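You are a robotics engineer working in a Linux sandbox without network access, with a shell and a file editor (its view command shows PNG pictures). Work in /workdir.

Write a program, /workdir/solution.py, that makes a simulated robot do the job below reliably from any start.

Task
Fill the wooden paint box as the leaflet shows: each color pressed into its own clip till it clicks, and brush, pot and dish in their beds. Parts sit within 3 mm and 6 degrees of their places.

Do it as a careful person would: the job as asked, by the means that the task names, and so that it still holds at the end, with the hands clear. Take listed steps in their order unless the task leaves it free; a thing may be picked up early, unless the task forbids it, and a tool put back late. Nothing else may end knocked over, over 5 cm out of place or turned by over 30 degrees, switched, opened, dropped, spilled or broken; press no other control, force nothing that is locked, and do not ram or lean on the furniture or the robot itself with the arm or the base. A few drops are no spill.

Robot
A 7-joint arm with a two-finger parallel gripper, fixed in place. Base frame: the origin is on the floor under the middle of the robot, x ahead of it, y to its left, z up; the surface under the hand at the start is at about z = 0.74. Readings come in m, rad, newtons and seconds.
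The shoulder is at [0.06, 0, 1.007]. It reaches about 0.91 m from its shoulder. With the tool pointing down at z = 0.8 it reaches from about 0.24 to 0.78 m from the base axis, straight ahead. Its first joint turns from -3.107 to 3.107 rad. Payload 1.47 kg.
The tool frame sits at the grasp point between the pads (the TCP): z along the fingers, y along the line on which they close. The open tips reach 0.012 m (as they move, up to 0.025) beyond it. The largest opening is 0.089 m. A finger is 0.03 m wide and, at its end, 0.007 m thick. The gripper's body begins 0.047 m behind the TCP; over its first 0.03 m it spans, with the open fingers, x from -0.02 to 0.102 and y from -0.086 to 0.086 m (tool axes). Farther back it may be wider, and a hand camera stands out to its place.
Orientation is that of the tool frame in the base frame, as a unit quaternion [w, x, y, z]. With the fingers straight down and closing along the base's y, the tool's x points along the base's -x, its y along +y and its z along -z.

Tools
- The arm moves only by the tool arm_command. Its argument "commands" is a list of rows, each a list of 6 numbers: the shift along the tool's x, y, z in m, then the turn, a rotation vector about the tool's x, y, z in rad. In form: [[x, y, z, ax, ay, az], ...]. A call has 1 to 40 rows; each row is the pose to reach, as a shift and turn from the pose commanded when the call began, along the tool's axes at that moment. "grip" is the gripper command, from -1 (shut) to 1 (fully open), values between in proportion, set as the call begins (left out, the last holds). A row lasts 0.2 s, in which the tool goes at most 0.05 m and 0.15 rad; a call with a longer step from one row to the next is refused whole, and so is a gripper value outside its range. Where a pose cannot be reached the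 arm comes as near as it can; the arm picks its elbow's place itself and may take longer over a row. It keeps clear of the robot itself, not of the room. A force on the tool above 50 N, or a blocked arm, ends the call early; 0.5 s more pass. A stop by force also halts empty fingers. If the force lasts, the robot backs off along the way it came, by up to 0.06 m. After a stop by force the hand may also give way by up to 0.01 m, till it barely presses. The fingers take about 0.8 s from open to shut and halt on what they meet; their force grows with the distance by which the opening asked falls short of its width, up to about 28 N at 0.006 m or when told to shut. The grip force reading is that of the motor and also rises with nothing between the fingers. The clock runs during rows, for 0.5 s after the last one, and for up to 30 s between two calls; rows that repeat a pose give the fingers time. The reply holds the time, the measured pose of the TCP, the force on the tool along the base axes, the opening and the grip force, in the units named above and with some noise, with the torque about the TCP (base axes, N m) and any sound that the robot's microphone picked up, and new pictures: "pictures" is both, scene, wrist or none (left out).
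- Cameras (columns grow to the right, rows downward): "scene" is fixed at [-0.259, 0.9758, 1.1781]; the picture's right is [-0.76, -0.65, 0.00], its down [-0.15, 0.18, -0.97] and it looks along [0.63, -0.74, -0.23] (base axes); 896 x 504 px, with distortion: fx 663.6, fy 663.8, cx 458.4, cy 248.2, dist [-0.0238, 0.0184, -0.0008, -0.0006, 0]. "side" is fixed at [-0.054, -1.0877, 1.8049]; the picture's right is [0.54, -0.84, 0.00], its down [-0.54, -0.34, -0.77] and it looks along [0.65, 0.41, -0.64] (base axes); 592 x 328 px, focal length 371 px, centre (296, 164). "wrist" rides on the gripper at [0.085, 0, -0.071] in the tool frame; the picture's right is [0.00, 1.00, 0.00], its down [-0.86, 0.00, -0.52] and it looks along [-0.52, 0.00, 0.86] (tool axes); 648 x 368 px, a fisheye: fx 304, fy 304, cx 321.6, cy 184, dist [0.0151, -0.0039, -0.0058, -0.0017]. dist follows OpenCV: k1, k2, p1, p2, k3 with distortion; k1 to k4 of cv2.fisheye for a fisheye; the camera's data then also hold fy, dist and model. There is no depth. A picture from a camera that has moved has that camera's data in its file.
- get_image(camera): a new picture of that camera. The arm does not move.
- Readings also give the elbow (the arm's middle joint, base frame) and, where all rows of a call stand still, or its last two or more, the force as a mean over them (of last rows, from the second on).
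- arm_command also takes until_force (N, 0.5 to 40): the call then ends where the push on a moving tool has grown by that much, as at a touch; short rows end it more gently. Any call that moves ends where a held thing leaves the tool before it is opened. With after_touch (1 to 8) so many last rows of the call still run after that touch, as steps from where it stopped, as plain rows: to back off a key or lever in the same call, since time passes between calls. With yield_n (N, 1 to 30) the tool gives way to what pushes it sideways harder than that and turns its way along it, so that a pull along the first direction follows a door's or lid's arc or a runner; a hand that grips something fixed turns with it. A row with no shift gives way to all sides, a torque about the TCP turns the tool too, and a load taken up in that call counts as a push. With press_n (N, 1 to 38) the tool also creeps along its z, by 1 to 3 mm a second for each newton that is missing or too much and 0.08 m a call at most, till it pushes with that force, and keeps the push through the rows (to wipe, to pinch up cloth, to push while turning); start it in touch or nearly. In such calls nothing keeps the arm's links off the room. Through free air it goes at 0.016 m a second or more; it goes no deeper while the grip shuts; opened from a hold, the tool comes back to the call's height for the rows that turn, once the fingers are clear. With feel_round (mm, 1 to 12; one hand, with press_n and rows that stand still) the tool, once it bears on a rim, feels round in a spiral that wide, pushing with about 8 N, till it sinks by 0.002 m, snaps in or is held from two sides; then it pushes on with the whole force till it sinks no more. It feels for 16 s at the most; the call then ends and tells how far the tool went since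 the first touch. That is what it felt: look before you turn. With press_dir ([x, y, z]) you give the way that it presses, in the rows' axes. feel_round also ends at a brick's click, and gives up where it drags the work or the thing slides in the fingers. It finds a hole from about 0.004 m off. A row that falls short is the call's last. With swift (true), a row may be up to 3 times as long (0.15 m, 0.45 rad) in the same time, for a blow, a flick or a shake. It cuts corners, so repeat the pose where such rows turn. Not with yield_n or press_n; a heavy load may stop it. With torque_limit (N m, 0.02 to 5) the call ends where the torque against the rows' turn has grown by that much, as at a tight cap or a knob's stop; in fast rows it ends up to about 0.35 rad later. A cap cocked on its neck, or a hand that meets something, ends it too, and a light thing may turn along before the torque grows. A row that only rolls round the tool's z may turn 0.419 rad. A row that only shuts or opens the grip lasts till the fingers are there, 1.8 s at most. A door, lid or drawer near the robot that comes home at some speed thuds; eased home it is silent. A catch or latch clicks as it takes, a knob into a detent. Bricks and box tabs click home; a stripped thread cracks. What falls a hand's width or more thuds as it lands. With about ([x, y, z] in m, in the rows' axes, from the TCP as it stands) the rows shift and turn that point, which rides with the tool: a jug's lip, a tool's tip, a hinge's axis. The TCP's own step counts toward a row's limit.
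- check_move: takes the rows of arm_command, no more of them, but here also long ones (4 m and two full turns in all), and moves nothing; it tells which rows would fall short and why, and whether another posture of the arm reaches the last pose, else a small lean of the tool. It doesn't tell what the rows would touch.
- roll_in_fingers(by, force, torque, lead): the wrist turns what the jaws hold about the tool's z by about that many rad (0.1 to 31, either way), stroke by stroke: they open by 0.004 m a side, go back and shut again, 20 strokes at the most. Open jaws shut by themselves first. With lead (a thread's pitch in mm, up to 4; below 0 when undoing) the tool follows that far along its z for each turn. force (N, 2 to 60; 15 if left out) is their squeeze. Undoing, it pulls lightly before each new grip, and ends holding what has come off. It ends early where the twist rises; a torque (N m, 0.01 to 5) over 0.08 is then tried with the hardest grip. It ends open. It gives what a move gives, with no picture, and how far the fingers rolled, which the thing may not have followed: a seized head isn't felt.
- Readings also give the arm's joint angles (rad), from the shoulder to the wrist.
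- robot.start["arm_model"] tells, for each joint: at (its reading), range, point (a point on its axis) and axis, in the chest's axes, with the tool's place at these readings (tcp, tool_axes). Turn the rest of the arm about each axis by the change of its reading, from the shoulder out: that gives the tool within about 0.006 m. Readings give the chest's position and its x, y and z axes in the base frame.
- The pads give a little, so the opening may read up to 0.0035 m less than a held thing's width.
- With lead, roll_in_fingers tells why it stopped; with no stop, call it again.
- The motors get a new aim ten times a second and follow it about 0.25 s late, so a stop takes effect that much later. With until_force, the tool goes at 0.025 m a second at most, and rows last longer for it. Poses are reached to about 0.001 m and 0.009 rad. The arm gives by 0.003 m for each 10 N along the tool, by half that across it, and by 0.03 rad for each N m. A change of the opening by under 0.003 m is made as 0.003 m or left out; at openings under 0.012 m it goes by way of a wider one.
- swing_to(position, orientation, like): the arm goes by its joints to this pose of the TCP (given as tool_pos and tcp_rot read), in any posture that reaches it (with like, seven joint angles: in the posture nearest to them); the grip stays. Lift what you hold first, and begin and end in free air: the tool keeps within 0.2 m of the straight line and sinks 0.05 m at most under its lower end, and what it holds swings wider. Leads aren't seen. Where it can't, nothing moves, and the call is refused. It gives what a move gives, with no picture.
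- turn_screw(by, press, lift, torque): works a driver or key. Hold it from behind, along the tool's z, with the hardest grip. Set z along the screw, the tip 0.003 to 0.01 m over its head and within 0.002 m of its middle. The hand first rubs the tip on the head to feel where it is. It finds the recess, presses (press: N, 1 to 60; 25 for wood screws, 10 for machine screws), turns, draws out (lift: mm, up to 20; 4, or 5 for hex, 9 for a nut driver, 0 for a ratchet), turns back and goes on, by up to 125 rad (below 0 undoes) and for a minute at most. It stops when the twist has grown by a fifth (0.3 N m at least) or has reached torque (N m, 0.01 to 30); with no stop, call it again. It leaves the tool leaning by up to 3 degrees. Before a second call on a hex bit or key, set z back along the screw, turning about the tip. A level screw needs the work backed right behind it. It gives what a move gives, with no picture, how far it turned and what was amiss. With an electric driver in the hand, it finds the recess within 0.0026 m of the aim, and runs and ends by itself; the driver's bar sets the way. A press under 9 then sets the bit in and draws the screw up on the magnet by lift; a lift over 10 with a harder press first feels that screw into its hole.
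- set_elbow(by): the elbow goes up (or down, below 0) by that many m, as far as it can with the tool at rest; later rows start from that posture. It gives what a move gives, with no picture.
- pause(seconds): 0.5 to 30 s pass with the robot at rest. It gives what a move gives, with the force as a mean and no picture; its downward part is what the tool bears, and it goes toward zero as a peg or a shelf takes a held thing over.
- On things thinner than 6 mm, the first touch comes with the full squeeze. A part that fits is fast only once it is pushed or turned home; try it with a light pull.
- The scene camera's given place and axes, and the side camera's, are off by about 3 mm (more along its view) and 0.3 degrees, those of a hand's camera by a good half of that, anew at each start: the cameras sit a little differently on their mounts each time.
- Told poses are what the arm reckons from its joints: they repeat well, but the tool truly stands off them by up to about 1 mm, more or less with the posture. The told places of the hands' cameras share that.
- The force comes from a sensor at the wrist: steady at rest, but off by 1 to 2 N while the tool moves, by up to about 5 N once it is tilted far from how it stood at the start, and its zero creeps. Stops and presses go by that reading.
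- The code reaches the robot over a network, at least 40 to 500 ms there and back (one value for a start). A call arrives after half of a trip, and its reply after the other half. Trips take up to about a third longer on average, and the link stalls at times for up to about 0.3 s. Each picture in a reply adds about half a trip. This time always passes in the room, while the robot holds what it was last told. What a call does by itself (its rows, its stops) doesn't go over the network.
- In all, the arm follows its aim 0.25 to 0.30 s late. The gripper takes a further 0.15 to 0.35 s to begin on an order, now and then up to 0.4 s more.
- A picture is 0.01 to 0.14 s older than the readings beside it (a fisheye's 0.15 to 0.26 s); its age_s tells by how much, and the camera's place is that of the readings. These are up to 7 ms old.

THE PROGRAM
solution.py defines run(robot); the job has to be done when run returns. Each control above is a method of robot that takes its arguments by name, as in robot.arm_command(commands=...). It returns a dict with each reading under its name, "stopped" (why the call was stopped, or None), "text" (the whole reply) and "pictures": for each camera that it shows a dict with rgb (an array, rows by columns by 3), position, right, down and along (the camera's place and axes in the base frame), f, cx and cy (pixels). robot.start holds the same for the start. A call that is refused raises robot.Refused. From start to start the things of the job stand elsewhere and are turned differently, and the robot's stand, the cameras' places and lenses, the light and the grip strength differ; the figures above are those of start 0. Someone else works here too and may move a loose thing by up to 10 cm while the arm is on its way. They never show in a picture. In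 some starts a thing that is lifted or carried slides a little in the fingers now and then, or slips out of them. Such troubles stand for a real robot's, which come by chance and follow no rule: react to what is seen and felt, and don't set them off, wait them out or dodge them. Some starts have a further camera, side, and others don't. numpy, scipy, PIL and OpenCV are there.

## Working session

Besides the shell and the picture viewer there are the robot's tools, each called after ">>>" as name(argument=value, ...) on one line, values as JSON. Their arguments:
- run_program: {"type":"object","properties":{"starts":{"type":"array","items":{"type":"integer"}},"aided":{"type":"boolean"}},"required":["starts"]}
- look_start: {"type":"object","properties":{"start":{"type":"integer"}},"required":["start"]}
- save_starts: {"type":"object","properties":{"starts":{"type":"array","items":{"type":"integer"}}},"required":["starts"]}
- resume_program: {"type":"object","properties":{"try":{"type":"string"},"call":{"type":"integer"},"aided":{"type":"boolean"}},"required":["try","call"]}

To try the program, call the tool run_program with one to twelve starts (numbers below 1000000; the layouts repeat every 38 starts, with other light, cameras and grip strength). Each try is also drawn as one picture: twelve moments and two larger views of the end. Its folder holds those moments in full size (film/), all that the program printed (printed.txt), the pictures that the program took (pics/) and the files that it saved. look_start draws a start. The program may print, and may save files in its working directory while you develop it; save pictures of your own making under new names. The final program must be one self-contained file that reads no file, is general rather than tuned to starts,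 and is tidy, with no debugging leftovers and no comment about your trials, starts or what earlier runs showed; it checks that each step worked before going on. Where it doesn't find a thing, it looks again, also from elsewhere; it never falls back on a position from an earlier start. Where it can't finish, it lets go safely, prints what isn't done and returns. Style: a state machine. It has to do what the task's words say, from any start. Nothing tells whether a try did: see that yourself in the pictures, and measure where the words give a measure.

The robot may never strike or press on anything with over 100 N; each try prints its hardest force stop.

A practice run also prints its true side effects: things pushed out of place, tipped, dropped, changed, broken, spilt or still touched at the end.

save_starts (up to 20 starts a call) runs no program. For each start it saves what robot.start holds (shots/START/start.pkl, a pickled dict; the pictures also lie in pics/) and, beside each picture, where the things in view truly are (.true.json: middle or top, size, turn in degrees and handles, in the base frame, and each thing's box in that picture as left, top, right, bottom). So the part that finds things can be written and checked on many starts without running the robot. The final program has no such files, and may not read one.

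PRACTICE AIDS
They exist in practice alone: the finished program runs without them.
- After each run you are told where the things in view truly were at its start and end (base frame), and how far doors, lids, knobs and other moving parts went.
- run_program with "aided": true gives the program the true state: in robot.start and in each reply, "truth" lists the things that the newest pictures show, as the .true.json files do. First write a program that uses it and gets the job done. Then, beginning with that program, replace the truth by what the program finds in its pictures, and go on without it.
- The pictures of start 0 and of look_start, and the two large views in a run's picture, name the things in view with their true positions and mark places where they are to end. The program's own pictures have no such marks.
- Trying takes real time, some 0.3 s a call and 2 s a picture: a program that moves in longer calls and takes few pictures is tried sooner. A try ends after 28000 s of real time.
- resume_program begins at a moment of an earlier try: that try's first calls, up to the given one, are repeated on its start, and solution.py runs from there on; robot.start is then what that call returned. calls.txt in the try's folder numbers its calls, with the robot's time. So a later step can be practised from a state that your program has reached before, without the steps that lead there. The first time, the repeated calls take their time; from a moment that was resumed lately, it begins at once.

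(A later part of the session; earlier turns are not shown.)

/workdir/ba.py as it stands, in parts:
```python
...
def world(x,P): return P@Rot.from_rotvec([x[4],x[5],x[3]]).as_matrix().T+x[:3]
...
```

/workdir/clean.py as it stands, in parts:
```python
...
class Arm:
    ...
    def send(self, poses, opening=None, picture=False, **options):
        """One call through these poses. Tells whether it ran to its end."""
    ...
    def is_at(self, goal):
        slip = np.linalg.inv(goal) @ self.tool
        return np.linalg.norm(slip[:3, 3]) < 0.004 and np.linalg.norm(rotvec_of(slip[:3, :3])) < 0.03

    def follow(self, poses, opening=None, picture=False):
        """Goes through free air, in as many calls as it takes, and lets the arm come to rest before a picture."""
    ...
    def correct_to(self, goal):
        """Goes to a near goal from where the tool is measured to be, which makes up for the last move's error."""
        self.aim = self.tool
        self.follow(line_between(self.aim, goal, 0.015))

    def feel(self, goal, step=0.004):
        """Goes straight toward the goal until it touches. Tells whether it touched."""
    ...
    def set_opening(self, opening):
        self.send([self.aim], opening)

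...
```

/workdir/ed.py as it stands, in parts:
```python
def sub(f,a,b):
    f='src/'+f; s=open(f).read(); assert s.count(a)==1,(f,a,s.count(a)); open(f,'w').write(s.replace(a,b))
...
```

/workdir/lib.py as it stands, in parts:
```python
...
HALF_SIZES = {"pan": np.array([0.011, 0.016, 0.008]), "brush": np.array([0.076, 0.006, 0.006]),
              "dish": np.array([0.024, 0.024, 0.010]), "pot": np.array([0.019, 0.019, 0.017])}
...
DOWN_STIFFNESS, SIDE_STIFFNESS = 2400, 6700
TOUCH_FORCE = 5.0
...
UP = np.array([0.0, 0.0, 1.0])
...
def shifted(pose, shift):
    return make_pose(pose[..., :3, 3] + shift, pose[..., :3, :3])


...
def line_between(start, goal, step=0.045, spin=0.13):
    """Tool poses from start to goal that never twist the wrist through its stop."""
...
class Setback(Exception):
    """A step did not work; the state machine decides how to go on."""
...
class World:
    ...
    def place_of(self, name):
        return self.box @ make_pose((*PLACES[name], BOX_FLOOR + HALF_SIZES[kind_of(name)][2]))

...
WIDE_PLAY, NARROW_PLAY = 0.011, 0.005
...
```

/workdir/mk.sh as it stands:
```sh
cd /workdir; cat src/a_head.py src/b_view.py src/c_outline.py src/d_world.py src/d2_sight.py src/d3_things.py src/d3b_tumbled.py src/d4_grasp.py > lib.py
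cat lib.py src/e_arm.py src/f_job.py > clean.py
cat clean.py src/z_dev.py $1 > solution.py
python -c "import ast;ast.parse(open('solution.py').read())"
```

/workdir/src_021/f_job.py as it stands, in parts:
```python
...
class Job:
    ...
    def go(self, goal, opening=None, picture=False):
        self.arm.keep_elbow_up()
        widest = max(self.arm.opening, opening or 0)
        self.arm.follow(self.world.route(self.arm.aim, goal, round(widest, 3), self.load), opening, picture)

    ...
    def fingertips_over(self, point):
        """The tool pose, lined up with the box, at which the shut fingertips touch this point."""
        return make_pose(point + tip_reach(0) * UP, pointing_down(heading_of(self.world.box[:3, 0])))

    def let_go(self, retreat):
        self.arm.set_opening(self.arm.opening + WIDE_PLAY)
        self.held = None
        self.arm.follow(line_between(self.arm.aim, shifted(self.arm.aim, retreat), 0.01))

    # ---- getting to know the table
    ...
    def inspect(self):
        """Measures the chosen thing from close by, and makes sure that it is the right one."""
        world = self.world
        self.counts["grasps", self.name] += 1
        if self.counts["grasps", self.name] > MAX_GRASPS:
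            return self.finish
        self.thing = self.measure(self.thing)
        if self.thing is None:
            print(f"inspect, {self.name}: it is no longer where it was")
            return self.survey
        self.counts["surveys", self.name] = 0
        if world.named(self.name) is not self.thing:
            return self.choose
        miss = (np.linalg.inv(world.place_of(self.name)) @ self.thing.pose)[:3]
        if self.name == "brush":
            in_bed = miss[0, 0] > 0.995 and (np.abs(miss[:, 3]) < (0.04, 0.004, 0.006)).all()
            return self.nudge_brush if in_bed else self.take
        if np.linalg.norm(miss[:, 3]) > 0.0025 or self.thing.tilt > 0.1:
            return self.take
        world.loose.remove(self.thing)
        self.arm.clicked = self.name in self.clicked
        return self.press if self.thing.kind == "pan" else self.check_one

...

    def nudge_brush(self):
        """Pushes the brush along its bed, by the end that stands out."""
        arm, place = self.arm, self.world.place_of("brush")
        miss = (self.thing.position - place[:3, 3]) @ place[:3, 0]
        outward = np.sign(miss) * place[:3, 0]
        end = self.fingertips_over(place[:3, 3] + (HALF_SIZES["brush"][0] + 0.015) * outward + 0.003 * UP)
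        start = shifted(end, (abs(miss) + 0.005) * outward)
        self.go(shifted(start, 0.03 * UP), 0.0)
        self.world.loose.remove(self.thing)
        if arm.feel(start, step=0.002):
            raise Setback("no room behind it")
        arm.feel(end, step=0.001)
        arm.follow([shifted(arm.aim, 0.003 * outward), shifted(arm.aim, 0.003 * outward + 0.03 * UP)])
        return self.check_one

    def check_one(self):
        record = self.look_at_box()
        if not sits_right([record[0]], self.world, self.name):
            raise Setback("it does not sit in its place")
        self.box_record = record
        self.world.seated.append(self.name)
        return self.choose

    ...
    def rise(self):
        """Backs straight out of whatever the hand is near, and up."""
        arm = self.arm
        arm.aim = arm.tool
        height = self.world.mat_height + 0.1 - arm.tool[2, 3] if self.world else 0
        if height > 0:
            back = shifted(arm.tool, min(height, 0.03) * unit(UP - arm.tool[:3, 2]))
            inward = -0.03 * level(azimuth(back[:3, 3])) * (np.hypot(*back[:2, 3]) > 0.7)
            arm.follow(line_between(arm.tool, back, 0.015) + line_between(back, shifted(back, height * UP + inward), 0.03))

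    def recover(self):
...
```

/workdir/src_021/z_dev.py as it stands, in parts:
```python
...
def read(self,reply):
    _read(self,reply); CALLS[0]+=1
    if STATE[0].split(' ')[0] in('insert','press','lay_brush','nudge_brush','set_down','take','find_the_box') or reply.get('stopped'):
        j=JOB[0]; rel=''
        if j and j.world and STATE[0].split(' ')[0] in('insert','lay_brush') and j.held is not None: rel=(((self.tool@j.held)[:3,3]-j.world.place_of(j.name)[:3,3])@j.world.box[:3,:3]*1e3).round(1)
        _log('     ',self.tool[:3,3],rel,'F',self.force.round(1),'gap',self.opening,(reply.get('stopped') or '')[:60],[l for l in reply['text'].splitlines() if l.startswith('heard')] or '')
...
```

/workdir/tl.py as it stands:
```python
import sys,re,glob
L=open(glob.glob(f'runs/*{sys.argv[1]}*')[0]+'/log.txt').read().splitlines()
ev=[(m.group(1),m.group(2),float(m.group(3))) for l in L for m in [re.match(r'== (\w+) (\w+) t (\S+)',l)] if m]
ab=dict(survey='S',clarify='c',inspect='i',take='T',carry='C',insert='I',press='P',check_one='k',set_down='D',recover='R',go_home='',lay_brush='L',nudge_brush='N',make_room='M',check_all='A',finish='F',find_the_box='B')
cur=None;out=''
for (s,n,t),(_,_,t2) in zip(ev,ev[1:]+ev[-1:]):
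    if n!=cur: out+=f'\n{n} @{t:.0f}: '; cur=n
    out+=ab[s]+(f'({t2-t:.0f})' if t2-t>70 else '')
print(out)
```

```bash
cd /workdir; export OMP_NUM_THREADS=1 OPENBLAS_NUM_THREADS=1; python - <<'E'
from ed import *
sub('f_job.py','''        self.arm.set_opening(self.arm.opening + WIDE_PLAY)
        self.held = None
        self.arm.follow(line_between(self.arm.aim, shifted(self.arm.aim, retreat), 0.01))
''','''        arm = self.arm
        arm.set_opening(arm.opening + WIDE_PLAY)
        self.held = None
        way = line_between(arm.aim, shifted(arm.aim, retreat), 0.01)
        if not arm.send(way + way[-1:]):
            raise Setback("the hand did not come clear")
        arm.aim = way[-1] if arm.is_at(way[-1]) else arm.tool
''')
sub('f_job.py','''            in_bed = miss[0, 0] > 0.995 and (np.abs(miss[:, 3]) < (0.04, 0.004, 0.006)).all()
            return self.nudge_brush if in_bed else self.take
''','''            if miss[0, 0] < 0.995 or (np.abs(miss[:, 3]) > (0.04, 0.008, 0.006)).any():
                return self.take
            return self.push_brush if abs(miss[0, 3]) > min(abs(miss[1, 3]), 0.0025) else self.roll_brush
''')
sub('f_job.py','def nudge_brush(self):','def push_brush(self):')
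sub('f_job.py','''    def check_one(self):''','''    def roll_brush(self):
        """Draws the brush to the middle of its bed, with the shut fingertips resting on it."""
        arm, place = self.arm, self.world.place_of("brush")
        aside = (self.thing.position - place[:3, 3]) @ place[:3, 1] * place[:3, 1]
        top = self.fingertips_over(place[:3, 3] + 0.65 * aside + HALF_SIZES["brush"][2] * UP)
        self.go(shifted(top, 0.03 * UP), 0.0)
        self.world.loose.remove(self.thing)
        arm.correct_to(shifted(top, 0.01 * UP))
        if not arm.feel(shifted(top, -0.003 * UP), step=0.002) or (arm.tool - top)[2, 3] > 0.0025:
            raise Setback("the fingertips did not come to rest on it")
        bearing = shifted(arm.aim, -TOUCH_FORCE / DOWN_STIFFNESS * UP)
        end = shifted(bearing, -1.4 * aside)
        arm.send([bearing] * 2 + line_between(bearing, end, 0.001) + [end] * 3)
        arm.follow(line_between(arm.aim, shifted(arm.aim, 0.03 * UP), 0.008))
        return self.check_one

    def check_one(self):''')
s=open('src/z_dev.py').read().replace("'nudge_brush'","'push_brush','roll_brush'").replace(' nudge_brush ',' push_brush roll_brush '); open('src/z_dev.py','w').write(s)
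E
sed -i "s/nudge_brush='N'/push_brush='N',roll_brush='O',nudge_brush='N'/" tl.py; python mkres.py 021_start84 394; grep " 896.2 \| 900.6 " runs/021_start84/calls.txt; sh mk.sh src/z_res.py
```

```text
97 check_one brush ['white', 'yellow', 'orange', 'red', 'pink', 'purple', 'blue', 'teal', 'green', 'brown', 'grey', 'black']
393 896.2 s arm_command
394 900.6 s arm_command
```

>>> resume_program(try="021_start84", call=394)

```text
start 84: the program ran to its end; ended at 1092 s after 65 calls; force stops 0; side effects: none; picture: runs/022_start84/film.png
truly, at the start (base frame, m): water pot middle [0.723, 0.107, 0.766], turned 101.0 degrees; mixing dish middle [0.595, -0.257, 0.759], turned 41.0 degrees; water brush middle [0.629, 0.453, 0.755], turned 12.0 degrees; white paint pan middle [0.312, 0.061, 0.748], turned -84.0 degrees; yellow paint pan middle [0.51, 0.416, 0.757], turned 2.0 degrees; orange paint pan middle [0.496, -0.058, 0.757], turned -157.0 degrees; red paint pan middle [0.365, 0.182, 0.748], turned -98.0 degrees; pink paint pan middle [0.411, 0.377, 0.748], turned 13.0 degrees; purple paint pan middle [0.655, 0.151, 0.757], turned 85.0 degrees; blue paint pan middle [0.64, 0.074, 0.757], turned 13.0 degrees; teal paint pan middle [0.422, 0.087, 0.754], turned -49.0 degrees; green paint pan middle [0.53, -0.236, 0.757], turned 179.0 degrees; brown paint pan middle [0.367, 0.03, 0.748], turned 12.0 degrees; grey paint pan middle [0.43, -0.122, 0.757], turned 123.0 degrees; black paint pan middle [0.423, 0.027, 0.755], turned -70.0 degrees; wooden paint box middle [0.535, 0.1, 0.759], turned -90.0 degrees
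truly, at the end (base frame, m): water pot middle [0.567, 0.022, 0.778], turned 99.0 degrees; mixing dish middle [0.509, 0.021, 0.771], turned 71.0 degrees; water brush middle [0.536, 0.133, 0.767], turned -90.0 degrees; white paint pan middle [0.566, 0.197, 0.769], turned -89.0 degrees; yellow paint pan middle [0.566, 0.172, 0.769], turned -90.0 degrees; orange paint pan middle [0.566, 0.147, 0.769], turned -90.0 degrees; red paint pan middle [0.566, 0.122, 0.769], turned -90.0 degrees; pink paint pan middle [0.566, 0.097, 0.769], turned 90.0 degrees; purple paint pan middle [0.566, 0.072, 0.769], turned 90.0 degrees; blue paint pan middle [0.508, 0.197, 0.769], turned -90.0 degrees; teal paint pan middle [0.508, 0.172, 0.769], turned -90.0 degrees; green paint pan middle [0.508, 0.147, 0.769], turned -90.0 degrees; brown paint pan middle [0.508, 0.122, 0.769], turned -90.0 degrees; grey paint pan middle [0.508, 0.097, 0.769], turned 90.0 degrees; black paint pan middle [0.508, 0.072, 0.769], turned -90.0 degrees; wooden paint box middle [0.537, 0.101, 0.759], turned -90.0 degrees
The box is filled.
t 1092.1 pics 32 calls 66
```

```bash
cd /workdir; python tl.py 022_start84; grep -B2 -A10 "== roll_brush" runs/022_start84/log.txt | cut -c1-160; sh mk.sh; sed -n 1,400p /dev/null; grep -h "sits" runs/021*/log.txt | awk '{n=$2; if(n!="white"&&n!="brush"&&n!="dish"&&n!="pot") n="pan"; q=$NF; c[n]++; if(!(n in mn)||q<mn[n]) mn[n]=q; if($3=="False") print} END{for(n in c) print n,c[n],mn[n]}'; grep -h "sits \(dish\|pot\|brush\)" runs/021*/log.txt | sed 's/   sits //; s/True //; s/, 0.0\]/]/' | cut -d']' -f1 | sort | tr '\n' ' '
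```

```text
None @904: Sc
brush @971: iOk
dish @1003: iTCIk
pot @1046: iTCIk
None @1089: AF
      pic 19
   thing brush [0.5396, 0.1321, 0.7663] tilt 0 None None
== roll_brush brush t 982.6 call 25
      [0.5388, 0.1317, 0.8295]  F [-0.1, 0.1, 0.7] gap 0.0  
      [0.5382, 0.1314, 0.827]  F [-0.3, -0.3, 0.6] gap 0.0  
      [0.5379, 0.1313, 0.8076]  F [0.0, 0.0, 0.5] gap 0.0  
      [0.5383, 0.1312, 0.7973]  F [-0.8, -0.4, 2.4] gap 0.0 stopped in row 7: the force on the tool changed by as much a 
      [0.5328, 0.1314, 0.7979]  F [-0.4, -0.7, 3.8] gap 0.0  
      [0.5325, 0.1312, 0.8254]  F [-0.5, 0.0, 0.5] gap 0.0  
== check_one brush t 998.6 call 31
      pic 20
   sits brush True [-0.9, -1.3, 0.0] 0.1 0.9
   box [0.5357, 0.1001, 0.7483] -89.56
   sits brush False [-1.1, 4.4, 0.0] 0.0 0.91
pan 209 0.72
dish 18 0.74
white 19 0.71
pot 18 0.67
brush 19 0.86
brush False [-1.1, 4.4 brush [-0.2, -0.0 brush [-0.2, -0.0 brush [-0.2, -0.8 brush [-0.2, -1.0 brush [-0.2, -1.0 brush [-0.3, -0.9 brush [-0.4, -0.4 brush [-0.4, -0.5 brush [-0.4, -0.7 brush [-0.4, -0.8 brush [-0.4, -0.9 brush [-0.5, -0.9 brush [-0.8, -0.5 brush [-0.8, -0.7 brush [-1.1, -0.2 brush [-1.2, -0.3 brush [0.3, -0.6 brush [0.5, -0.5 dish [-0.2, 0.3 dish [-0.2, 0.4 dish [-0.3, 0.7 dish [-0.3, 0.7 dish [-0.4, 0.7 dish [-0.4, 0.7 dish [-0.7, 0.3 dish [-0.8, -0.0 dish [-0.8, 0.0 dish [-0.8, 0.3 dish [-0.8, 0.4 dish [-0.8, 0.5 dish [0.0, 0.8 dish [0.0, 0.8 dish [0.0, 0.9 dish [0.0, 0.9 dish [0.4, 0.4 dish [0.5, 0.4 pot [-0.0, 0.8 pot [-0.1, -0.4 pot [-0.1, -0.4 pot [-0.4, 0.4 pot [-0.5, 0.3 pot [-0.7, 0.6 pot [-0.8, 0.5 pot [0.0, 0.8 pot [0.2, -0.2 pot [0.3, -0.2 pot [0.4, 0.0 pot [0.4, 0.1 pot [0.4, 0.9 pot [0.4, 0.9 pot [0.5, 0.0 pot [0.5, 0.3 pot [0.5, 0.3 pot [0.6, -0.1 
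```

>>> run_program(starts=[92,94,95,96,97,99,100,103,104,108])

```text
start 92: the program ran to its end; ended at 1141 s after 497 calls; force stops 0; side effects: none; picture: runs/023_start92/film.png
truly, at the start (base frame, m): water pot middle [0.605, -0.184, 0.766], turned -87.0 degrees; mixing dish middle [0.639, -0.384, 0.758], turned -125.0 degrees; water brush middle [0.76, 0.244, 0.755], turned -173.0 degrees; white paint pan middle [0.469, -0.287, 0.754], turned 111.0 degrees; yellow paint pan middle [0.484, 0.35, 0.757], turned 21.0 degrees; orange paint pan middle [0.548, -0.222, 0.757], turned -112.0 degrees; red paint pan middle [0.536, 0.347, 0.757], turned 128.0 degrees; pink paint pan middle [0.398, -0.022, 0.748], turned 1.0 degrees; purple paint pan middle [0.788, 0.109, 0.757], turned -30.0 degrees; blue paint pan middle [0.74, -0.025, 0.757], turned 155.0 degrees; teal paint pan middle [0.425, -0.085, 0.748], turned -173.0 degrees; green paint pan middle [0.443, -0.169, 0.748], turned -134.0 degrees; brown paint pan middle [0.595, 0.17, 0.757], turned -117.0 degrees; grey paint pan middle [0.555, -0.376, 0.757], turned 21.0 degrees; black paint pan middle [0.588, 0.351, 0.757], turned -46.0 degrees; wooden paint box middle [0.585, 0.0, 0.759], turned -90.0 degrees
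truly, at the end (base frame, m): water pot middle [0.616, -0.082, 0.778], turned -74.0 degrees; mixing dish middle [0.558, -0.082, 0.771], turned -82.0 degrees; water brush middle [0.586, 0.03, 0.767], turned -90.0 degrees; white paint pan middle [0.615, 0.095, 0.769], turned 90.0 degrees; yellow paint pan middle [0.615, 0.07, 0.769], turned -90.0 degrees; orange paint pan middle [0.615, 0.045, 0.769], turned -90.0 degrees; red paint pan middle [0.615, 0.02, 0.769], turned -90.0 degrees; pink paint pan middle [0.615, -0.005, 0.769], turned -89.0 degrees; purple paint pan middle [0.615, -0.03, 0.769], turned -90.0 degrees; blue paint pan middle [0.557, 0.095, 0.769], turned 90.0 degrees; teal paint pan middle [0.557, 0.07, 0.769], turned 90.0 degrees; green paint pan middle [0.557, 0.045, 0.769], turned -90.0 degrees; brown paint pan middle [0.557, 0.02, 0.769], turned -90.0 degrees; grey paint pan middle [0.557, -0.005, 0.769], turned 90.0 degrees; black paint pan middle [0.557, -0.03, 0.769], turned -90.0 degrees; wooden paint box middle [0.586, -0.001, 0.759], turned -90.0 degrees
find_the_box, start: it found no way there; nothing moved
insert, yellow: it does not go in
insert, red: it does not go in
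The box is filled.
t 1141.5 pics 129 calls 497

start 94: the program ran to its end; ended at 1411 s after 539 calls; force stops 0; side effects: none; picture: runs/023_start94/film.png
truly, at the start (base frame, m): water pot middle [0.669, -0.009, 0.766], turned 156.0 degrees; mixing dish middle [0.637, -0.102, 0.759], turned -157.0 degrees; water brush middle [0.681, 0.422, 0.755], turned 23.0 degrees; white paint pan middle [0.571, -0.19, 0.753], turned 175.0 degrees; yellow paint pan middle [0.416, 0.532, 0.753], turned 67.0 degrees; orange paint pan middle [0.478, -0.176, 0.757], turned -72.0 degrees; red paint pan middle [0.444, 0.373, 0.757], turned 154.0 degrees; pink paint pan middle [0.486, 0.574, 0.757], turned 84.0 degrees; purple paint pan middle [0.722, 0.052, 0.757], turned -75.0 degrees; blue paint pan middle [0.705, 0.171, 0.757], turned 110.0 degrees; teal paint pan middle [0.368, -0.005, 0.748], turned -111.0 degrees; green paint pan middle [0.414, -0.148, 0.753], turned 138.0 degrees; brown paint pan middle [0.473, 0.505, 0.757], turned 123.0 degrees; grey paint pan middle [0.531, -0.128, 0.757], turned 34.0 degrees; black paint pan middle [0.568, 0.541, 0.757], turned -113.0 degrees; wooden paint box middle [0.535, 0.2, 0.759], turned -90.0 degrees
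truly, at the end (base frame, m): water pot middle [0.567, 0.121, 0.778], turned 154.0 degrees; mixing dish middle [0.509, 0.122, 0.771], turned -141.0 degrees; water brush middle [0.538, 0.233, 0.767], turned -90.0 degrees; white paint pan middle [0.567, 0.297, 0.769], turned 90.0 degrees; yellow paint pan middle [0.567, 0.272, 0.769], turned -90.0 degrees; orange paint pan middle [0.567, 0.247, 0.769], turned -90.0 degrees; red paint pan middle [0.567, 0.222, 0.769], turned 90.0 degrees; pink paint pan middle [0.567, 0.197, 0.769], turned 90.0 degrees; purple paint pan middle [0.567, 0.172, 0.769], turned -90.0 degrees; blue paint pan middle [0.509, 0.298, 0.769], turned 90.0 degrees; teal paint pan middle [0.509, 0.273, 0.769], turned -90.0 degrees; green paint pan middle [0.509, 0.248, 0.769], turned 90.0 degrees; brown paint pan middle [0.509, 0.223, 0.769], turned 90.0 degrees; grey paint pan middle [0.509, 0.198, 0.769], turned 90.0 degrees; black paint pan middle [0.509, 0.173, 0.769], turned 90.0 degrees; wooden paint box middle [0.538, 0.202, 0.759], turned -90.0 degrees
carry, yellow: it has slid in the fingers
inspect, brown: it is no longer where it was
carry, black: it has slid in the fingers
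The box is filled.
t 1410.7 pics 164 calls 540

start 95: the program ran to its end; ended at 1402 s after 489 calls; force stops 0; side effects: none; picture: runs/023_start95/film.png
truly, at the start (base frame, m): water pot middle [0.68, -0.111, 0.766], turned -163.0 degrees; mixing dish middle [0.706, -0.311, 0.759], turned -103.0 degrees; water brush middle [0.731, 0.358, 0.755], turned 4.0 degrees; white paint pan middle [0.48, 0.061, 0.757], turned 74.0 degrees; yellow paint pan middle [0.392, 0.245, 0.748], turned 105.0 degrees; orange paint pan middle [0.464, -0.078, 0.753], turned 139.0 degrees; red paint pan middle [0.524, 0.439, 0.754], turned 25.0 degrees; pink paint pan middle [0.358, 0.122, 0.748], turned 6.0 degrees; purple paint pan middle [0.78, -0.162, 0.757], turned 24.0 degrees; blue paint pan middle [0.762, 0.136, 0.757], turned -59.0 degrees; teal paint pan middle [0.604, -0.278, 0.757], turned 91.0 degrees; green paint pan middle [0.519, -0.2, 0.757], turned 102.0 degrees; brown paint pan middle [0.601, 0.392, 0.757], turned 177.0 degrees; grey paint pan middle [0.49, -0.308, 0.757], turned -38.0 degrees; black paint pan middle [0.548, 0.282, 0.757], turned -74.0 degrees; wooden paint box middle [0.585, 0.05, 0.759], turned -90.0 degrees
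truly, at the end (base frame, m): water pot middle [0.619, -0.03, 0.778], turned -151.0 degrees; mixing dish middle [0.559, -0.029, 0.771], turned -62.0 degrees; water brush middle [0.589, 0.083, 0.767], turned -90.0 degrees; white paint pan middle [0.618, 0.147, 0.769], turned 90.0 degrees; yellow paint pan middle [0.618, 0.122, 0.769], turned 90.0 degrees; orange paint pan middle [0.618, 0.097, 0.769], turned 90.0 degrees; red paint pan middle [0.618, 0.072, 0.769], turned -90.0 degrees; pink paint pan middle [0.618, 0.047, 0.769], turned -90.0 degrees; purple paint pan middle [0.618, 0.022, 0.769], turned 90.0 degrees; blue paint pan middle [0.56, 0.147, 0.769], turned 90.0 degrees; teal paint pan middle [0.56, 0.122, 0.769], turned 90.0 degrees; green paint pan middle [0.56, 0.097, 0.769], turned 90.0 degrees; brown paint pan middle [0.56, 0.072, 0.769], turned 90.0 degrees; grey paint pan middle [0.56, 0.047, 0.769], turned -90.0 degrees; black paint pan middle [0.56, 0.022, 0.769], turned -90.0 degrees; wooden paint box middle [0.589, 0.051, 0.759], turned -90.0 degrees
inspect, yellow: it is no longer where it was
The box is filled.
t 1402.0 pics 145 calls 490

start 96: the program ran to its end; ended at 1262 s after 514 calls; force stops 0; side effects: none; picture: runs/023_start96/film.png
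truly, at the start (base frame, m): water pot middle [0.738, -0.037, 0.766], turned -50.0 degrees; mixing dish middle [0.678, -0.204, 0.759], turned 34.0 degrees; water brush middle [0.694, 0.375, 0.755], turned 78.0 degrees; white paint pan middle [0.477, -0.122, 0.757], turned 147.0 degrees; yellow paint pan middle [0.335, 0.324, 0.748], turned 91.0 degrees; orange paint pan middle [0.567, -0.189, 0.757], turned 63.0 degrees; red paint pan middle [0.39, 0.234, 0.748], turned 57.0 degrees; pink paint pan middle [0.452, 0.342, 0.757], turned 31.0 degrees; purple paint pan middle [0.68, -0.001, 0.757], turned 84.0 degrees; blue paint pan middle [0.697, 0.262, 0.757], turned -33.0 degrees; teal paint pan middle [0.363, -0.213, 0.748], turned -75.0 degrees; green paint pan middle [0.322, -0.096, 0.748], turned -22.0 degrees; brown paint pan middle [0.532, 0.503, 0.757], turned 0.0 degrees; grey paint pan middle [0.482, -0.03, 0.757], turned 135.0 degrees; black paint pan middle [0.488, 0.461, 0.757], turned -177.0 degrees; wooden paint box middle [0.535, 0.15, 0.759], turned -90.0 degrees
truly, at the end (base frame, m): water pot middle [0.565, 0.068, 0.778], turned -27.0 degrees; mixing dish middle [0.506, 0.069, 0.771], turned 51.0 degrees; water brush middle [0.534, 0.179, 0.767], turned -90.0 degrees; white paint pan middle [0.564, 0.244, 0.769], turned 90.0 degrees; yellow paint pan middle [0.564, 0.219, 0.769], turned 90.0 degrees; orange paint pan middle [0.564, 0.194, 0.769], turned 90.0 degrees; red paint pan middle [0.564, 0.169, 0.769], turned -90.0 degrees; pink paint pan middle [0.564, 0.144, 0.769], turned -90.0 degrees; purple paint pan middle [0.564, 0.119, 0.769], turned 90.0 degrees; blue paint pan middle [0.506, 0.244, 0.769], turned 90.0 degrees; teal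 paint pan middle [0.506, 0.219, 0.769], turned -90.0 degrees; green paint pan middle [0.506, 0.194, 0.769], turned -90.0 degrees; brown paint pan middle [0.506, 0.169, 0.769], turned -90.0 degrees; grey paint pan middle [0.506, 0.144, 0.769], turned 91.0 degrees; black paint pan middle [0.506, 0.119, 0.769], turned 90.0 degrees; wooden paint box middle [0.535, 0.148, 0.759], turned -90.0 degrees
carry, red: it has slid in the fingers
take, blue: the arm did not get there (stopped in row 5: the held thing left the tool; the commanded pose is now the measured one)
blue slipped out of the fingers
take, pot: the arm did not get there (stopped in row 5: the held thing left the tool; the commanded pose is now the measured one)
pot slipped out of the fingers
The box is filled.
t 1261.5 pics 160 calls 515

start 97: the program ran to its end; ended at 1274 s after 469 calls; force stops 0; side effects: none; picture: runs/023_start97/film.png
truly, at the start (base frame, m): water pot middle [0.789, -0.037, 0.766], turned -144.0 degrees; mixing dish middle [0.787, -0.141, 0.759], turned 45.0 degrees; water brush middle [0.694, 0.359, 0.763], turned 85.0 degrees; white paint pan middle [0.534, -0.29, 0.754], turned 20.0 degrees; yellow paint pan middle [0.59, 0.33, 0.757], turned -50.0 degrees; orange paint pan middle [0.515, -0.236, 0.757], turned 133.0 degrees; red paint pan middle [0.549, 0.41, 0.757], turned 50.0 degrees; pink paint pan middle [0.377, 0.126, 0.748], turned 31.0 degrees; purple paint pan middle [0.768, 0.073, 0.757], turned -89.0 degrees; blue paint pan middle [0.72, 0.023, 0.757], turned 109.0 degrees; teal paint pan middle [0.449, 0.1, 0.748], turned -98.0 degrees; green paint pan middle [0.501, -0.119, 0.757], turned 156.0 degrees; brown paint pan middle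 [0.475, 0.008, 0.755], turned -68.0 degrees; grey paint pan middle [0.612, -0.248, 0.757], turned -72.0 degrees; black paint pan middle [0.43, 0.386, 0.748], turned 56.0 degrees; wooden paint box middle [0.585, 0.1, 0.759], turned -90.0 degrees
truly, at the end (base frame, m): water pot middle [0.616, 0.02, 0.778], turned -153.0 degrees; mixing dish middle [0.558, 0.021, 0.771], turned 63.0 degrees; water brush middle [0.587, 0.132, 0.767], turned -91.0 degrees; white paint pan middle [0.616, 0.196, 0.769], turned 90.0 degrees; yellow paint pan middle [0.616, 0.171, 0.769], turned -90.0 degrees; orange paint pan middle [0.616, 0.146, 0.769], turned 90.0 degrees; red paint pan middle [0.616, 0.121, 0.769], turned -90.0 degrees; pink paint pan middle [0.616, 0.096, 0.769], turned -90.0 degrees; purple paint pan middle [0.616, 0.071, 0.769], turned -90.0 degrees; blue paint pan middle [0.558, 0.196, 0.769], turned 90.0 degrees; teal paint pan middle [0.558, 0.171, 0.769], turned 90.0 degrees; green paint pan middle [0.558, 0.146, 0.769], turned 90.0 degrees; brown paint pan middle [0.558, 0.121, 0.769], turned -90.0 degrees; grey paint pan middle [0.558, 0.096, 0.769], turned -90.0 degrees; black paint pan middle [0.558, 0.071, 0.769], turned -89.0 degrees; wooden paint box middle [0.587, 0.1, 0.759], turned -90.0 degrees
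The box is filled.
t 1273.6 pics 121 calls 470

start 99: the program ran to its end; ended at 1149 s after 455 calls; force stops 0; side effects: none; picture: runs/023_start99/film.png
truly, at the start (base frame, m): water pot middle [0.75, 0.105, 0.766], turned 117.0 degrees; mixing dish middle [0.669, -0.127, 0.759], turned -25.0 degrees; water brush middle [0.605, 0.421, 0.755], turned -78.0 degrees; white paint pan middle [0.378, 0.144, 0.748], turned -110.0 degrees; yellow paint pan middle [0.344, 0.343, 0.748], turned 137.0 degrees; orange paint pan middle [0.459, -0.145, 0.757], turned 142.0 degrees; red paint pan middle [0.286, 0.393, 0.748], turned -168.0 degrees; pink paint pan middle [0.528, 0.585, 0.756], turned -40.0 degrees; purple paint pan middle [0.663, 0.184, 0.757], turned 99.0 degrees; blue paint pan middle [0.649, 0.132, 0.757], turned 99.0 degrees; teal paint pan middle [0.556, -0.185, 0.756], turned 20.0 degrees; green paint pan middle [0.325, 0.12, 0.748], turned 101.0 degrees; brown paint pan middle [0.465, 0.463, 0.757], turned 57.0 degrees; grey paint pan middle [0.529, -0.118, 0.757], turned -17.0 degrees; black paint pan middle [0.441, 0.539, 0.757], turned -16.0 degrees; wooden paint box middle [0.535, 0.2, 0.759], turned -90.0 degrees
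truly, at the end (base frame, m): water pot middle [0.568, 0.121, 0.778], turned 115.0 degrees; mixing dish middle [0.508, 0.121, 0.771], turned -9.0 degrees; water brush middle [0.537, 0.233, 0.767], turned -90.0 degrees; white paint pan middle [0.566, 0.297, 0.769], turned -90.0 degrees; yellow paint pan middle [0.566, 0.272, 0.769], turned 90.0 degrees; orange paint pan middle [0.566, 0.247, 0.769], turned 90.0 degrees; red paint pan middle [0.566, 0.222, 0.769], turned 90.0 degrees; pink paint pan middle [0.566, 0.197, 0.769], turned 90.0 degrees; purple paint pan middle [0.566, 0.172, 0.769], turned 90.0 degrees; blue paint pan middle [0.508, 0.297, 0.769], turned 90.0 degrees; teal paint pan middle [0.508, 0.272, 0.769], turned -90.0 degrees; green paint pan middle [0.508, 0.247, 0.769], turned 90.0 degrees; brown paint pan middle [0.508, 0.222, 0.769], turned -90.0 degrees; grey paint pan middle [0.508, 0.197, 0.769], turned -90.0 degrees; black paint pan middle [0.508, 0.172, 0.769], turned -90.0 degrees; wooden paint box middle [0.537, 0.201, 0.759], turned -90.0 degrees
carry, pink: it has slid in the fingers
The box is filled.
t 1149.1 pics 116 calls 456

start 100: the program ran to its end; ended at 1325 s after 444 calls; force stops 0; side effects: none; picture: runs/023_start100/film.png
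truly, at the start (base frame, m): water pot middle [0.707, 0.19, 0.766], turned -62.0 degrees; mixing dish middle [0.592, -0.322, 0.759], turned 163.0 degrees; water brush middle [0.693, 0.301, 0.76], turned -45.0 degrees; white paint pan middle [0.508, -0.171, 0.757], turned 127.0 degrees; yellow paint pan middle [0.384, 0.252, 0.748], turned -90.0 degrees; orange paint pan middle [0.522, -0.109, 0.757], turned -41.0 degrees; red paint pan middle [0.53, 0.387, 0.757], turned 123.0 degrees; pink paint pan middle [0.442, 0.414, 0.757], turned 120.0 degrees; purple paint pan middle [0.706, -0.155, 0.757], turned 44.0 degrees; blue paint pan middle [0.69, -0.059, 0.757], turned -127.0 degrees; teal paint pan middle [0.478, -0.274, 0.757], turned -174.0 degrees; green paint pan middle [0.386, -0.131, 0.748], turned 98.0 degrees; brown paint pan middle [0.377, 0.022, 0.748], turned 155.0 degrees; grey paint pan middle [0.43, -0.214, 0.757], turned 79.0 degrees; black paint pan middle [0.414, 0.149, 0.752], turned 20.0 degrees; wooden paint box middle [0.535, 0.05, 0.759], turned -90.0 degrees
truly, at the end (base frame, m): water pot middle [0.568, -0.029, 0.778], turned -79.0 degrees; mixing dish middle [0.509, -0.029, 0.771], turned -166.0 degrees; water brush middle [0.536, 0.081, 0.767], turned -90.0 degrees; white paint pan middle [0.565, 0.147, 0.769], turned 90.0 degrees; yellow paint pan middle [0.565, 0.122, 0.769], turned -90.0 degrees; orange paint pan middle [0.566, 0.097, 0.769], turned -90.0 degrees; red paint pan middle [0.566, 0.072, 0.769], turned 91.0 degrees; pink paint pan middle [0.566, 0.047, 0.769], turned 90.0 degrees; purple paint pan middle [0.566, 0.022, 0.769], turned 91.0 degrees; blue paint pan middle [0.507, 0.146, 0.769], turned -90.0 degrees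; teal paint pan middle [0.507, 0.121, 0.769], turned -90.0 degrees; green paint pan middle [0.508, 0.096, 0.769], turned 90.0 degrees; brown paint pan middle [0.508, 0.071, 0.769], turned 90.0 degrees; grey paint pan middle [0.508, 0.046, 0.769], turned 91.0 degrees; black paint pan middle [0.508, 0.021, 0.769], turned 90.0 degrees; wooden paint box middle [0.537, 0.05, 0.759], turned -90.0 degrees
inspect, yellow: it is no longer where it was
The box is filled.
t 1324.3 pics 133 calls 445

start 103: the program ran to its end; ended at 1374 s after 532 calls; force stops 0; side effects: none; picture: runs/023_start103/film.png
truly, at the start (base frame, m): water pot middle [0.725, -0.028, 0.766], turned -62.0 degrees; mixing dish middle [0.714, -0.292, 0.759], turned 94.0 degrees; water brush middle [0.667, 0.372, 0.755], turned 124.0 degrees; white paint pan middle [0.432, 0.082, 0.757], turned -27.0 degrees; yellow paint pan middle [0.419, 0.333, 0.753], turned 92.0 degrees; orange paint pan middle [0.57, -0.29, 0.757], turned 116.0 degrees; red paint pan middle [0.44, 0.384, 0.757], turned 112.0 degrees; pink paint pan middle [0.541, 0.411, 0.757], turned 32.0 degrees; purple paint pan middle [0.736, -0.108, 0.757], turned -51.0 degrees; blue paint pan middle [0.746, 0.098, 0.757], turned -32.0 degrees; teal paint pan middle [0.397, -0.036, 0.748], turned -82.0 degrees; green paint pan middle [0.511, -0.291, 0.757], turned 2.0 degrees; brown paint pan middle [0.416, 0.238, 0.753], turned 84.0 degrees; grey paint pan middle [0.527, -0.229, 0.757], turned -171.0 degrees; black paint pan middle [0.502, 0.209, 0.757], turned 154.0 degrees; wooden paint box middle [0.535, 0.05, 0.759], turned -90.0 degrees
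truly, at the end (base frame, m): water pot middle [0.567, -0.03, 0.778], turned -65.0 degrees; mixing dish middle [0.508, -0.03, 0.771], turned 116.0 degrees; water brush middle [0.537, 0.081, 0.767], turned -90.0 degrees; white paint pan middle [0.566, 0.146, 0.769], turned 90.0 degrees; yellow paint pan middle [0.566, 0.121, 0.769], turned -90.0 degrees; orange paint pan middle [0.566, 0.096, 0.769], turned 90.0 degrees; red paint pan middle [0.566, 0.071, 0.769], turned 90.0 degrees; pink paint pan middle [0.566, 0.046, 0.769], turned -90.0 degrees; purple paint pan middle [0.566, 0.021, 0.769], turned -90.0 degrees; blue paint pan middle [0.508, 0.146, 0.769], turned 90.0 degrees; teal paint pan middle [0.508, 0.121, 0.769], turned 90.0 degrees; green paint pan middle [0.508, 0.096, 0.769], turned 90.0 degrees; brown paint pan middle [0.508, 0.071, 0.769], turned -90.0 degrees; grey paint pan middle [0.508, 0.046, 0.769], turned -90.0 degrees; black paint pan middle [0.508, 0.021, 0.769], turned -90.0 degrees; wooden paint box middle [0.537, 0.05, 0.759], turned -90.0 degrees
carry, yellow: it has slid in the fingers
carry, pink: it has slid in the fingers
inspect, purple: it is no longer where it was
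The box is filled.
t 1373.6 pics 156 calls 533

start 104: the program ran to its end; ended at 1011 s after 436 calls; force stops 0; side effects: none; picture: runs/023_start104/film.png
truly, at the start (base frame, m): water pot middle [0.715, -0.108, 0.766], turned -36.0 degrees; mixing dish middle [0.646, -0.245, 0.759], turned 86.0 degrees; water brush middle [0.666, 0.331, 0.763], turned 66.0 degrees; white paint pan middle [0.423, -0.163, 0.755], turned 87.0 degrees; yellow paint pan middle [0.543, 0.245, 0.757], turned 149.0 degrees; orange paint pan middle [0.356, -0.214, 0.748], turned 60.0 degrees; red paint pan middle [0.419, 0.341, 0.753], turned 103.0 degrees; pink paint pan middle [0.397, 0.007, 0.748], turned 165.0 degrees; purple paint pan middle [0.683, -0.003, 0.757], turned 116.0 degrees; blue paint pan middle [0.661, 0.122, 0.757], turned 0.0 degrees; teal paint pan middle [0.566, -0.304, 0.757], turned 19.0 degrees; green paint pan middle [0.433, -0.065, 0.757], turned 162.0 degrees; brown paint pan middle [0.498, 0.391, 0.757], turned 123.0 degrees; grey paint pan middle [0.478, -0.139, 0.757], turned 120.0 degrees; black paint pan middle [0.572, 0.379, 0.757], turned -125.0 degrees; wooden paint box middle [0.535, 0.05, 0.759], turned -90.0 degrees
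truly, at the end (base frame, m): water pot middle [0.566, -0.031, 0.778], turned -24.0 degrees; mixing dish middle [0.507, -0.031, 0.771], turned 117.0 degrees; water brush middle [0.534, 0.082, 0.767], turned -89.0 degrees; white paint pan middle [0.562, 0.145, 0.769], turned 91.0 degrees; yellow paint pan middle [0.563, 0.12, 0.769], turned 91.0 degrees; orange paint pan middle [0.563, 0.095, 0.769], turned 91.0 degrees; red paint pan middle [0.563, 0.07, 0.769], turned -89.0 degrees; pink paint pan middle [0.564, 0.045, 0.769], turned 91.0 degrees; purple paint pan middle [0.564, 0.02, 0.769], turned 91.0 degrees; blue paint pan middle [0.504, 0.145, 0.769], turned -89.0 degrees; teal paint pan middle [0.505, 0.12, 0.769], turned 91.0 degrees; green paint pan middle [0.505, 0.095, 0.769], turned 91.0 degrees; brown paint pan middle [0.505, 0.07, 0.769], turned 91.0 degrees; grey paint pan middle [0.506, 0.045, 0.769], turned 91.0 degrees; black paint pan middle [0.506, 0.02, 0.769], turned 91.0 degrees; wooden paint box middle [0.535, 0.049, 0.759], turned -89.0 degrees
The box is filled.
t 1010.8 pics 113 calls 437

start 108: the program ran to its end; ended at 1058 s after 444 calls; force stops 0; side effects: none; picture: runs/023_start108/film.png
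truly, at the start (base frame, m): water pot middle [0.665, -0.267, 0.766], turned 46.0 degrees; mixing dish middle [0.7, -0.493, 0.759], turned 134.0 degrees; water brush middle [0.699, -0.001, 0.755], turned -68.0 degrees; white paint pan middle [0.333, -0.255, 0.748], turned 161.0 degrees; yellow paint pan middle [0.43, -0.09, 0.757], turned -163.0 degrees; orange paint pan middle [0.492, -0.64, 0.753], turned 57.0 degrees; red paint pan middle [0.571, 0.097, 0.757], turned -165.0 degrees; pink paint pan middle [0.52, 0.027, 0.757], turned -133.0 degrees; purple paint pan middle [0.664, -0.14, 0.757], turned -145.0 degrees; blue paint pan middle [0.726, -0.193, 0.757], turned -23.0 degrees; teal paint pan middle [0.46, -0.425, 0.757], turned -33.0 degrees; green paint pan middle [0.342, -0.469, 0.748], turned 79.0 degrees; brown paint pan middle [0.52, 0.083, 0.757], turned -37.0 degrees; grey paint pan middle [0.544, -0.465, 0.757], turned -133.0 degrees; black paint pan middle [0.41, 0.002, 0.752], turned 44.0 degrees; wooden paint box middle [0.535, -0.25, 0.759], turned -90.0 degrees
truly, at the end (base frame, m): water pot middle [0.566, -0.331, 0.778], turned 74.0 degrees; mixing dish middle [0.507, -0.33, 0.771], turned 118.0 degrees; water brush middle [0.534, -0.219, 0.767], turned -89.0 degrees; white paint pan middle [0.563, -0.154, 0.769], turned 91.0 degrees; yellow paint pan middle [0.563, -0.179, 0.769], turned -89.0 degrees; orange paint pan middle [0.563, -0.204, 0.769], turned -89.0 degrees; red paint pan middle [0.564, -0.229, 0.769], turned 91.0 degrees; pink paint pan middle [0.564, -0.254, 0.769], turned -89.0 degrees; purple paint pan middle [0.564, -0.279, 0.769], turned -89.0 degrees; blue paint pan middle [0.505, -0.155, 0.769], turned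 -89.0 degrees; teal paint pan middle [0.505, -0.18, 0.769], turned -89.0 degrees; green paint pan middle [0.505, -0.205, 0.769], turned 91.0 degrees; brown paint pan middle [0.506, -0.23, 0.769], turned -89.0 degrees; grey paint pan middle [0.506, -0.255, 0.769], turned -89.0 degrees; black paint pan middle [0.506, -0.28, 0.769], turned 91.0 degrees; wooden paint box middle [0.535, -0.251, 0.759], turned -89.0 degrees
The box is filled.
t 1058.0 pics 117 calls 445
```

```bash
cd /workdir; ls; wc -l clean.py src/*.py; ls runs 2>/dev/null | tail -20
```

```text
ba.py
base.py
cam.py
clean.py
dev_collect.py
dev_ins.py
dev_lag.py
drops.py
dv.py
e1.py
ed.py
ins.sh
lib.py
m.py
mk.sh
mkres.py
old
pics
runs
rv.py
shots
solution.py
src
src_015
src_018
src_021
start0
stat.sh
t_55.py
t_69.py
t_74.py
t_a.py
t_b.py
t_box.py
t_br.py
t_br2.py
t_c.py
t_close.py
t_cup.py
t_cup2.py
t_dbg.py
t_fb.py
t_fit.py
t_flip.py
t_geo.py
t_mk.py
t_plan.py
t_r.py
t_reg.py
t_right.py
t_right2.py
t_sit.py
t_sp.py
t_sur.py
t_w.py
t_w2.py
t_x.py
tab.py
tl.py
truth.py
v
  1829 clean.py
   202 src/a_head.py
    93 src/b_view.py
   154 src/c_outline.py
    66 src/d2_sight.py
   287 src/d3_things.py
    64 src/d3b_tumbled.py
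   205 src/d4_grasp.py
   198 src/d_world.py
   109 src/e_arm.py
   451 src/f_job.py
    74 src/z_dev.py
    27 src/z_drop.py
     6 src/z_nudge.py
     8 src/z_res.py
  3773 total
021_start80
021_start81
021_start83
021_start84
021_start86
021_start87
021_start88
021_start89
021_start90
022_start84
023_start100
023_start103
023_start104
023_start108
023_start92
023_start94
023_start95
023_start96
023_start97
023_start99
```

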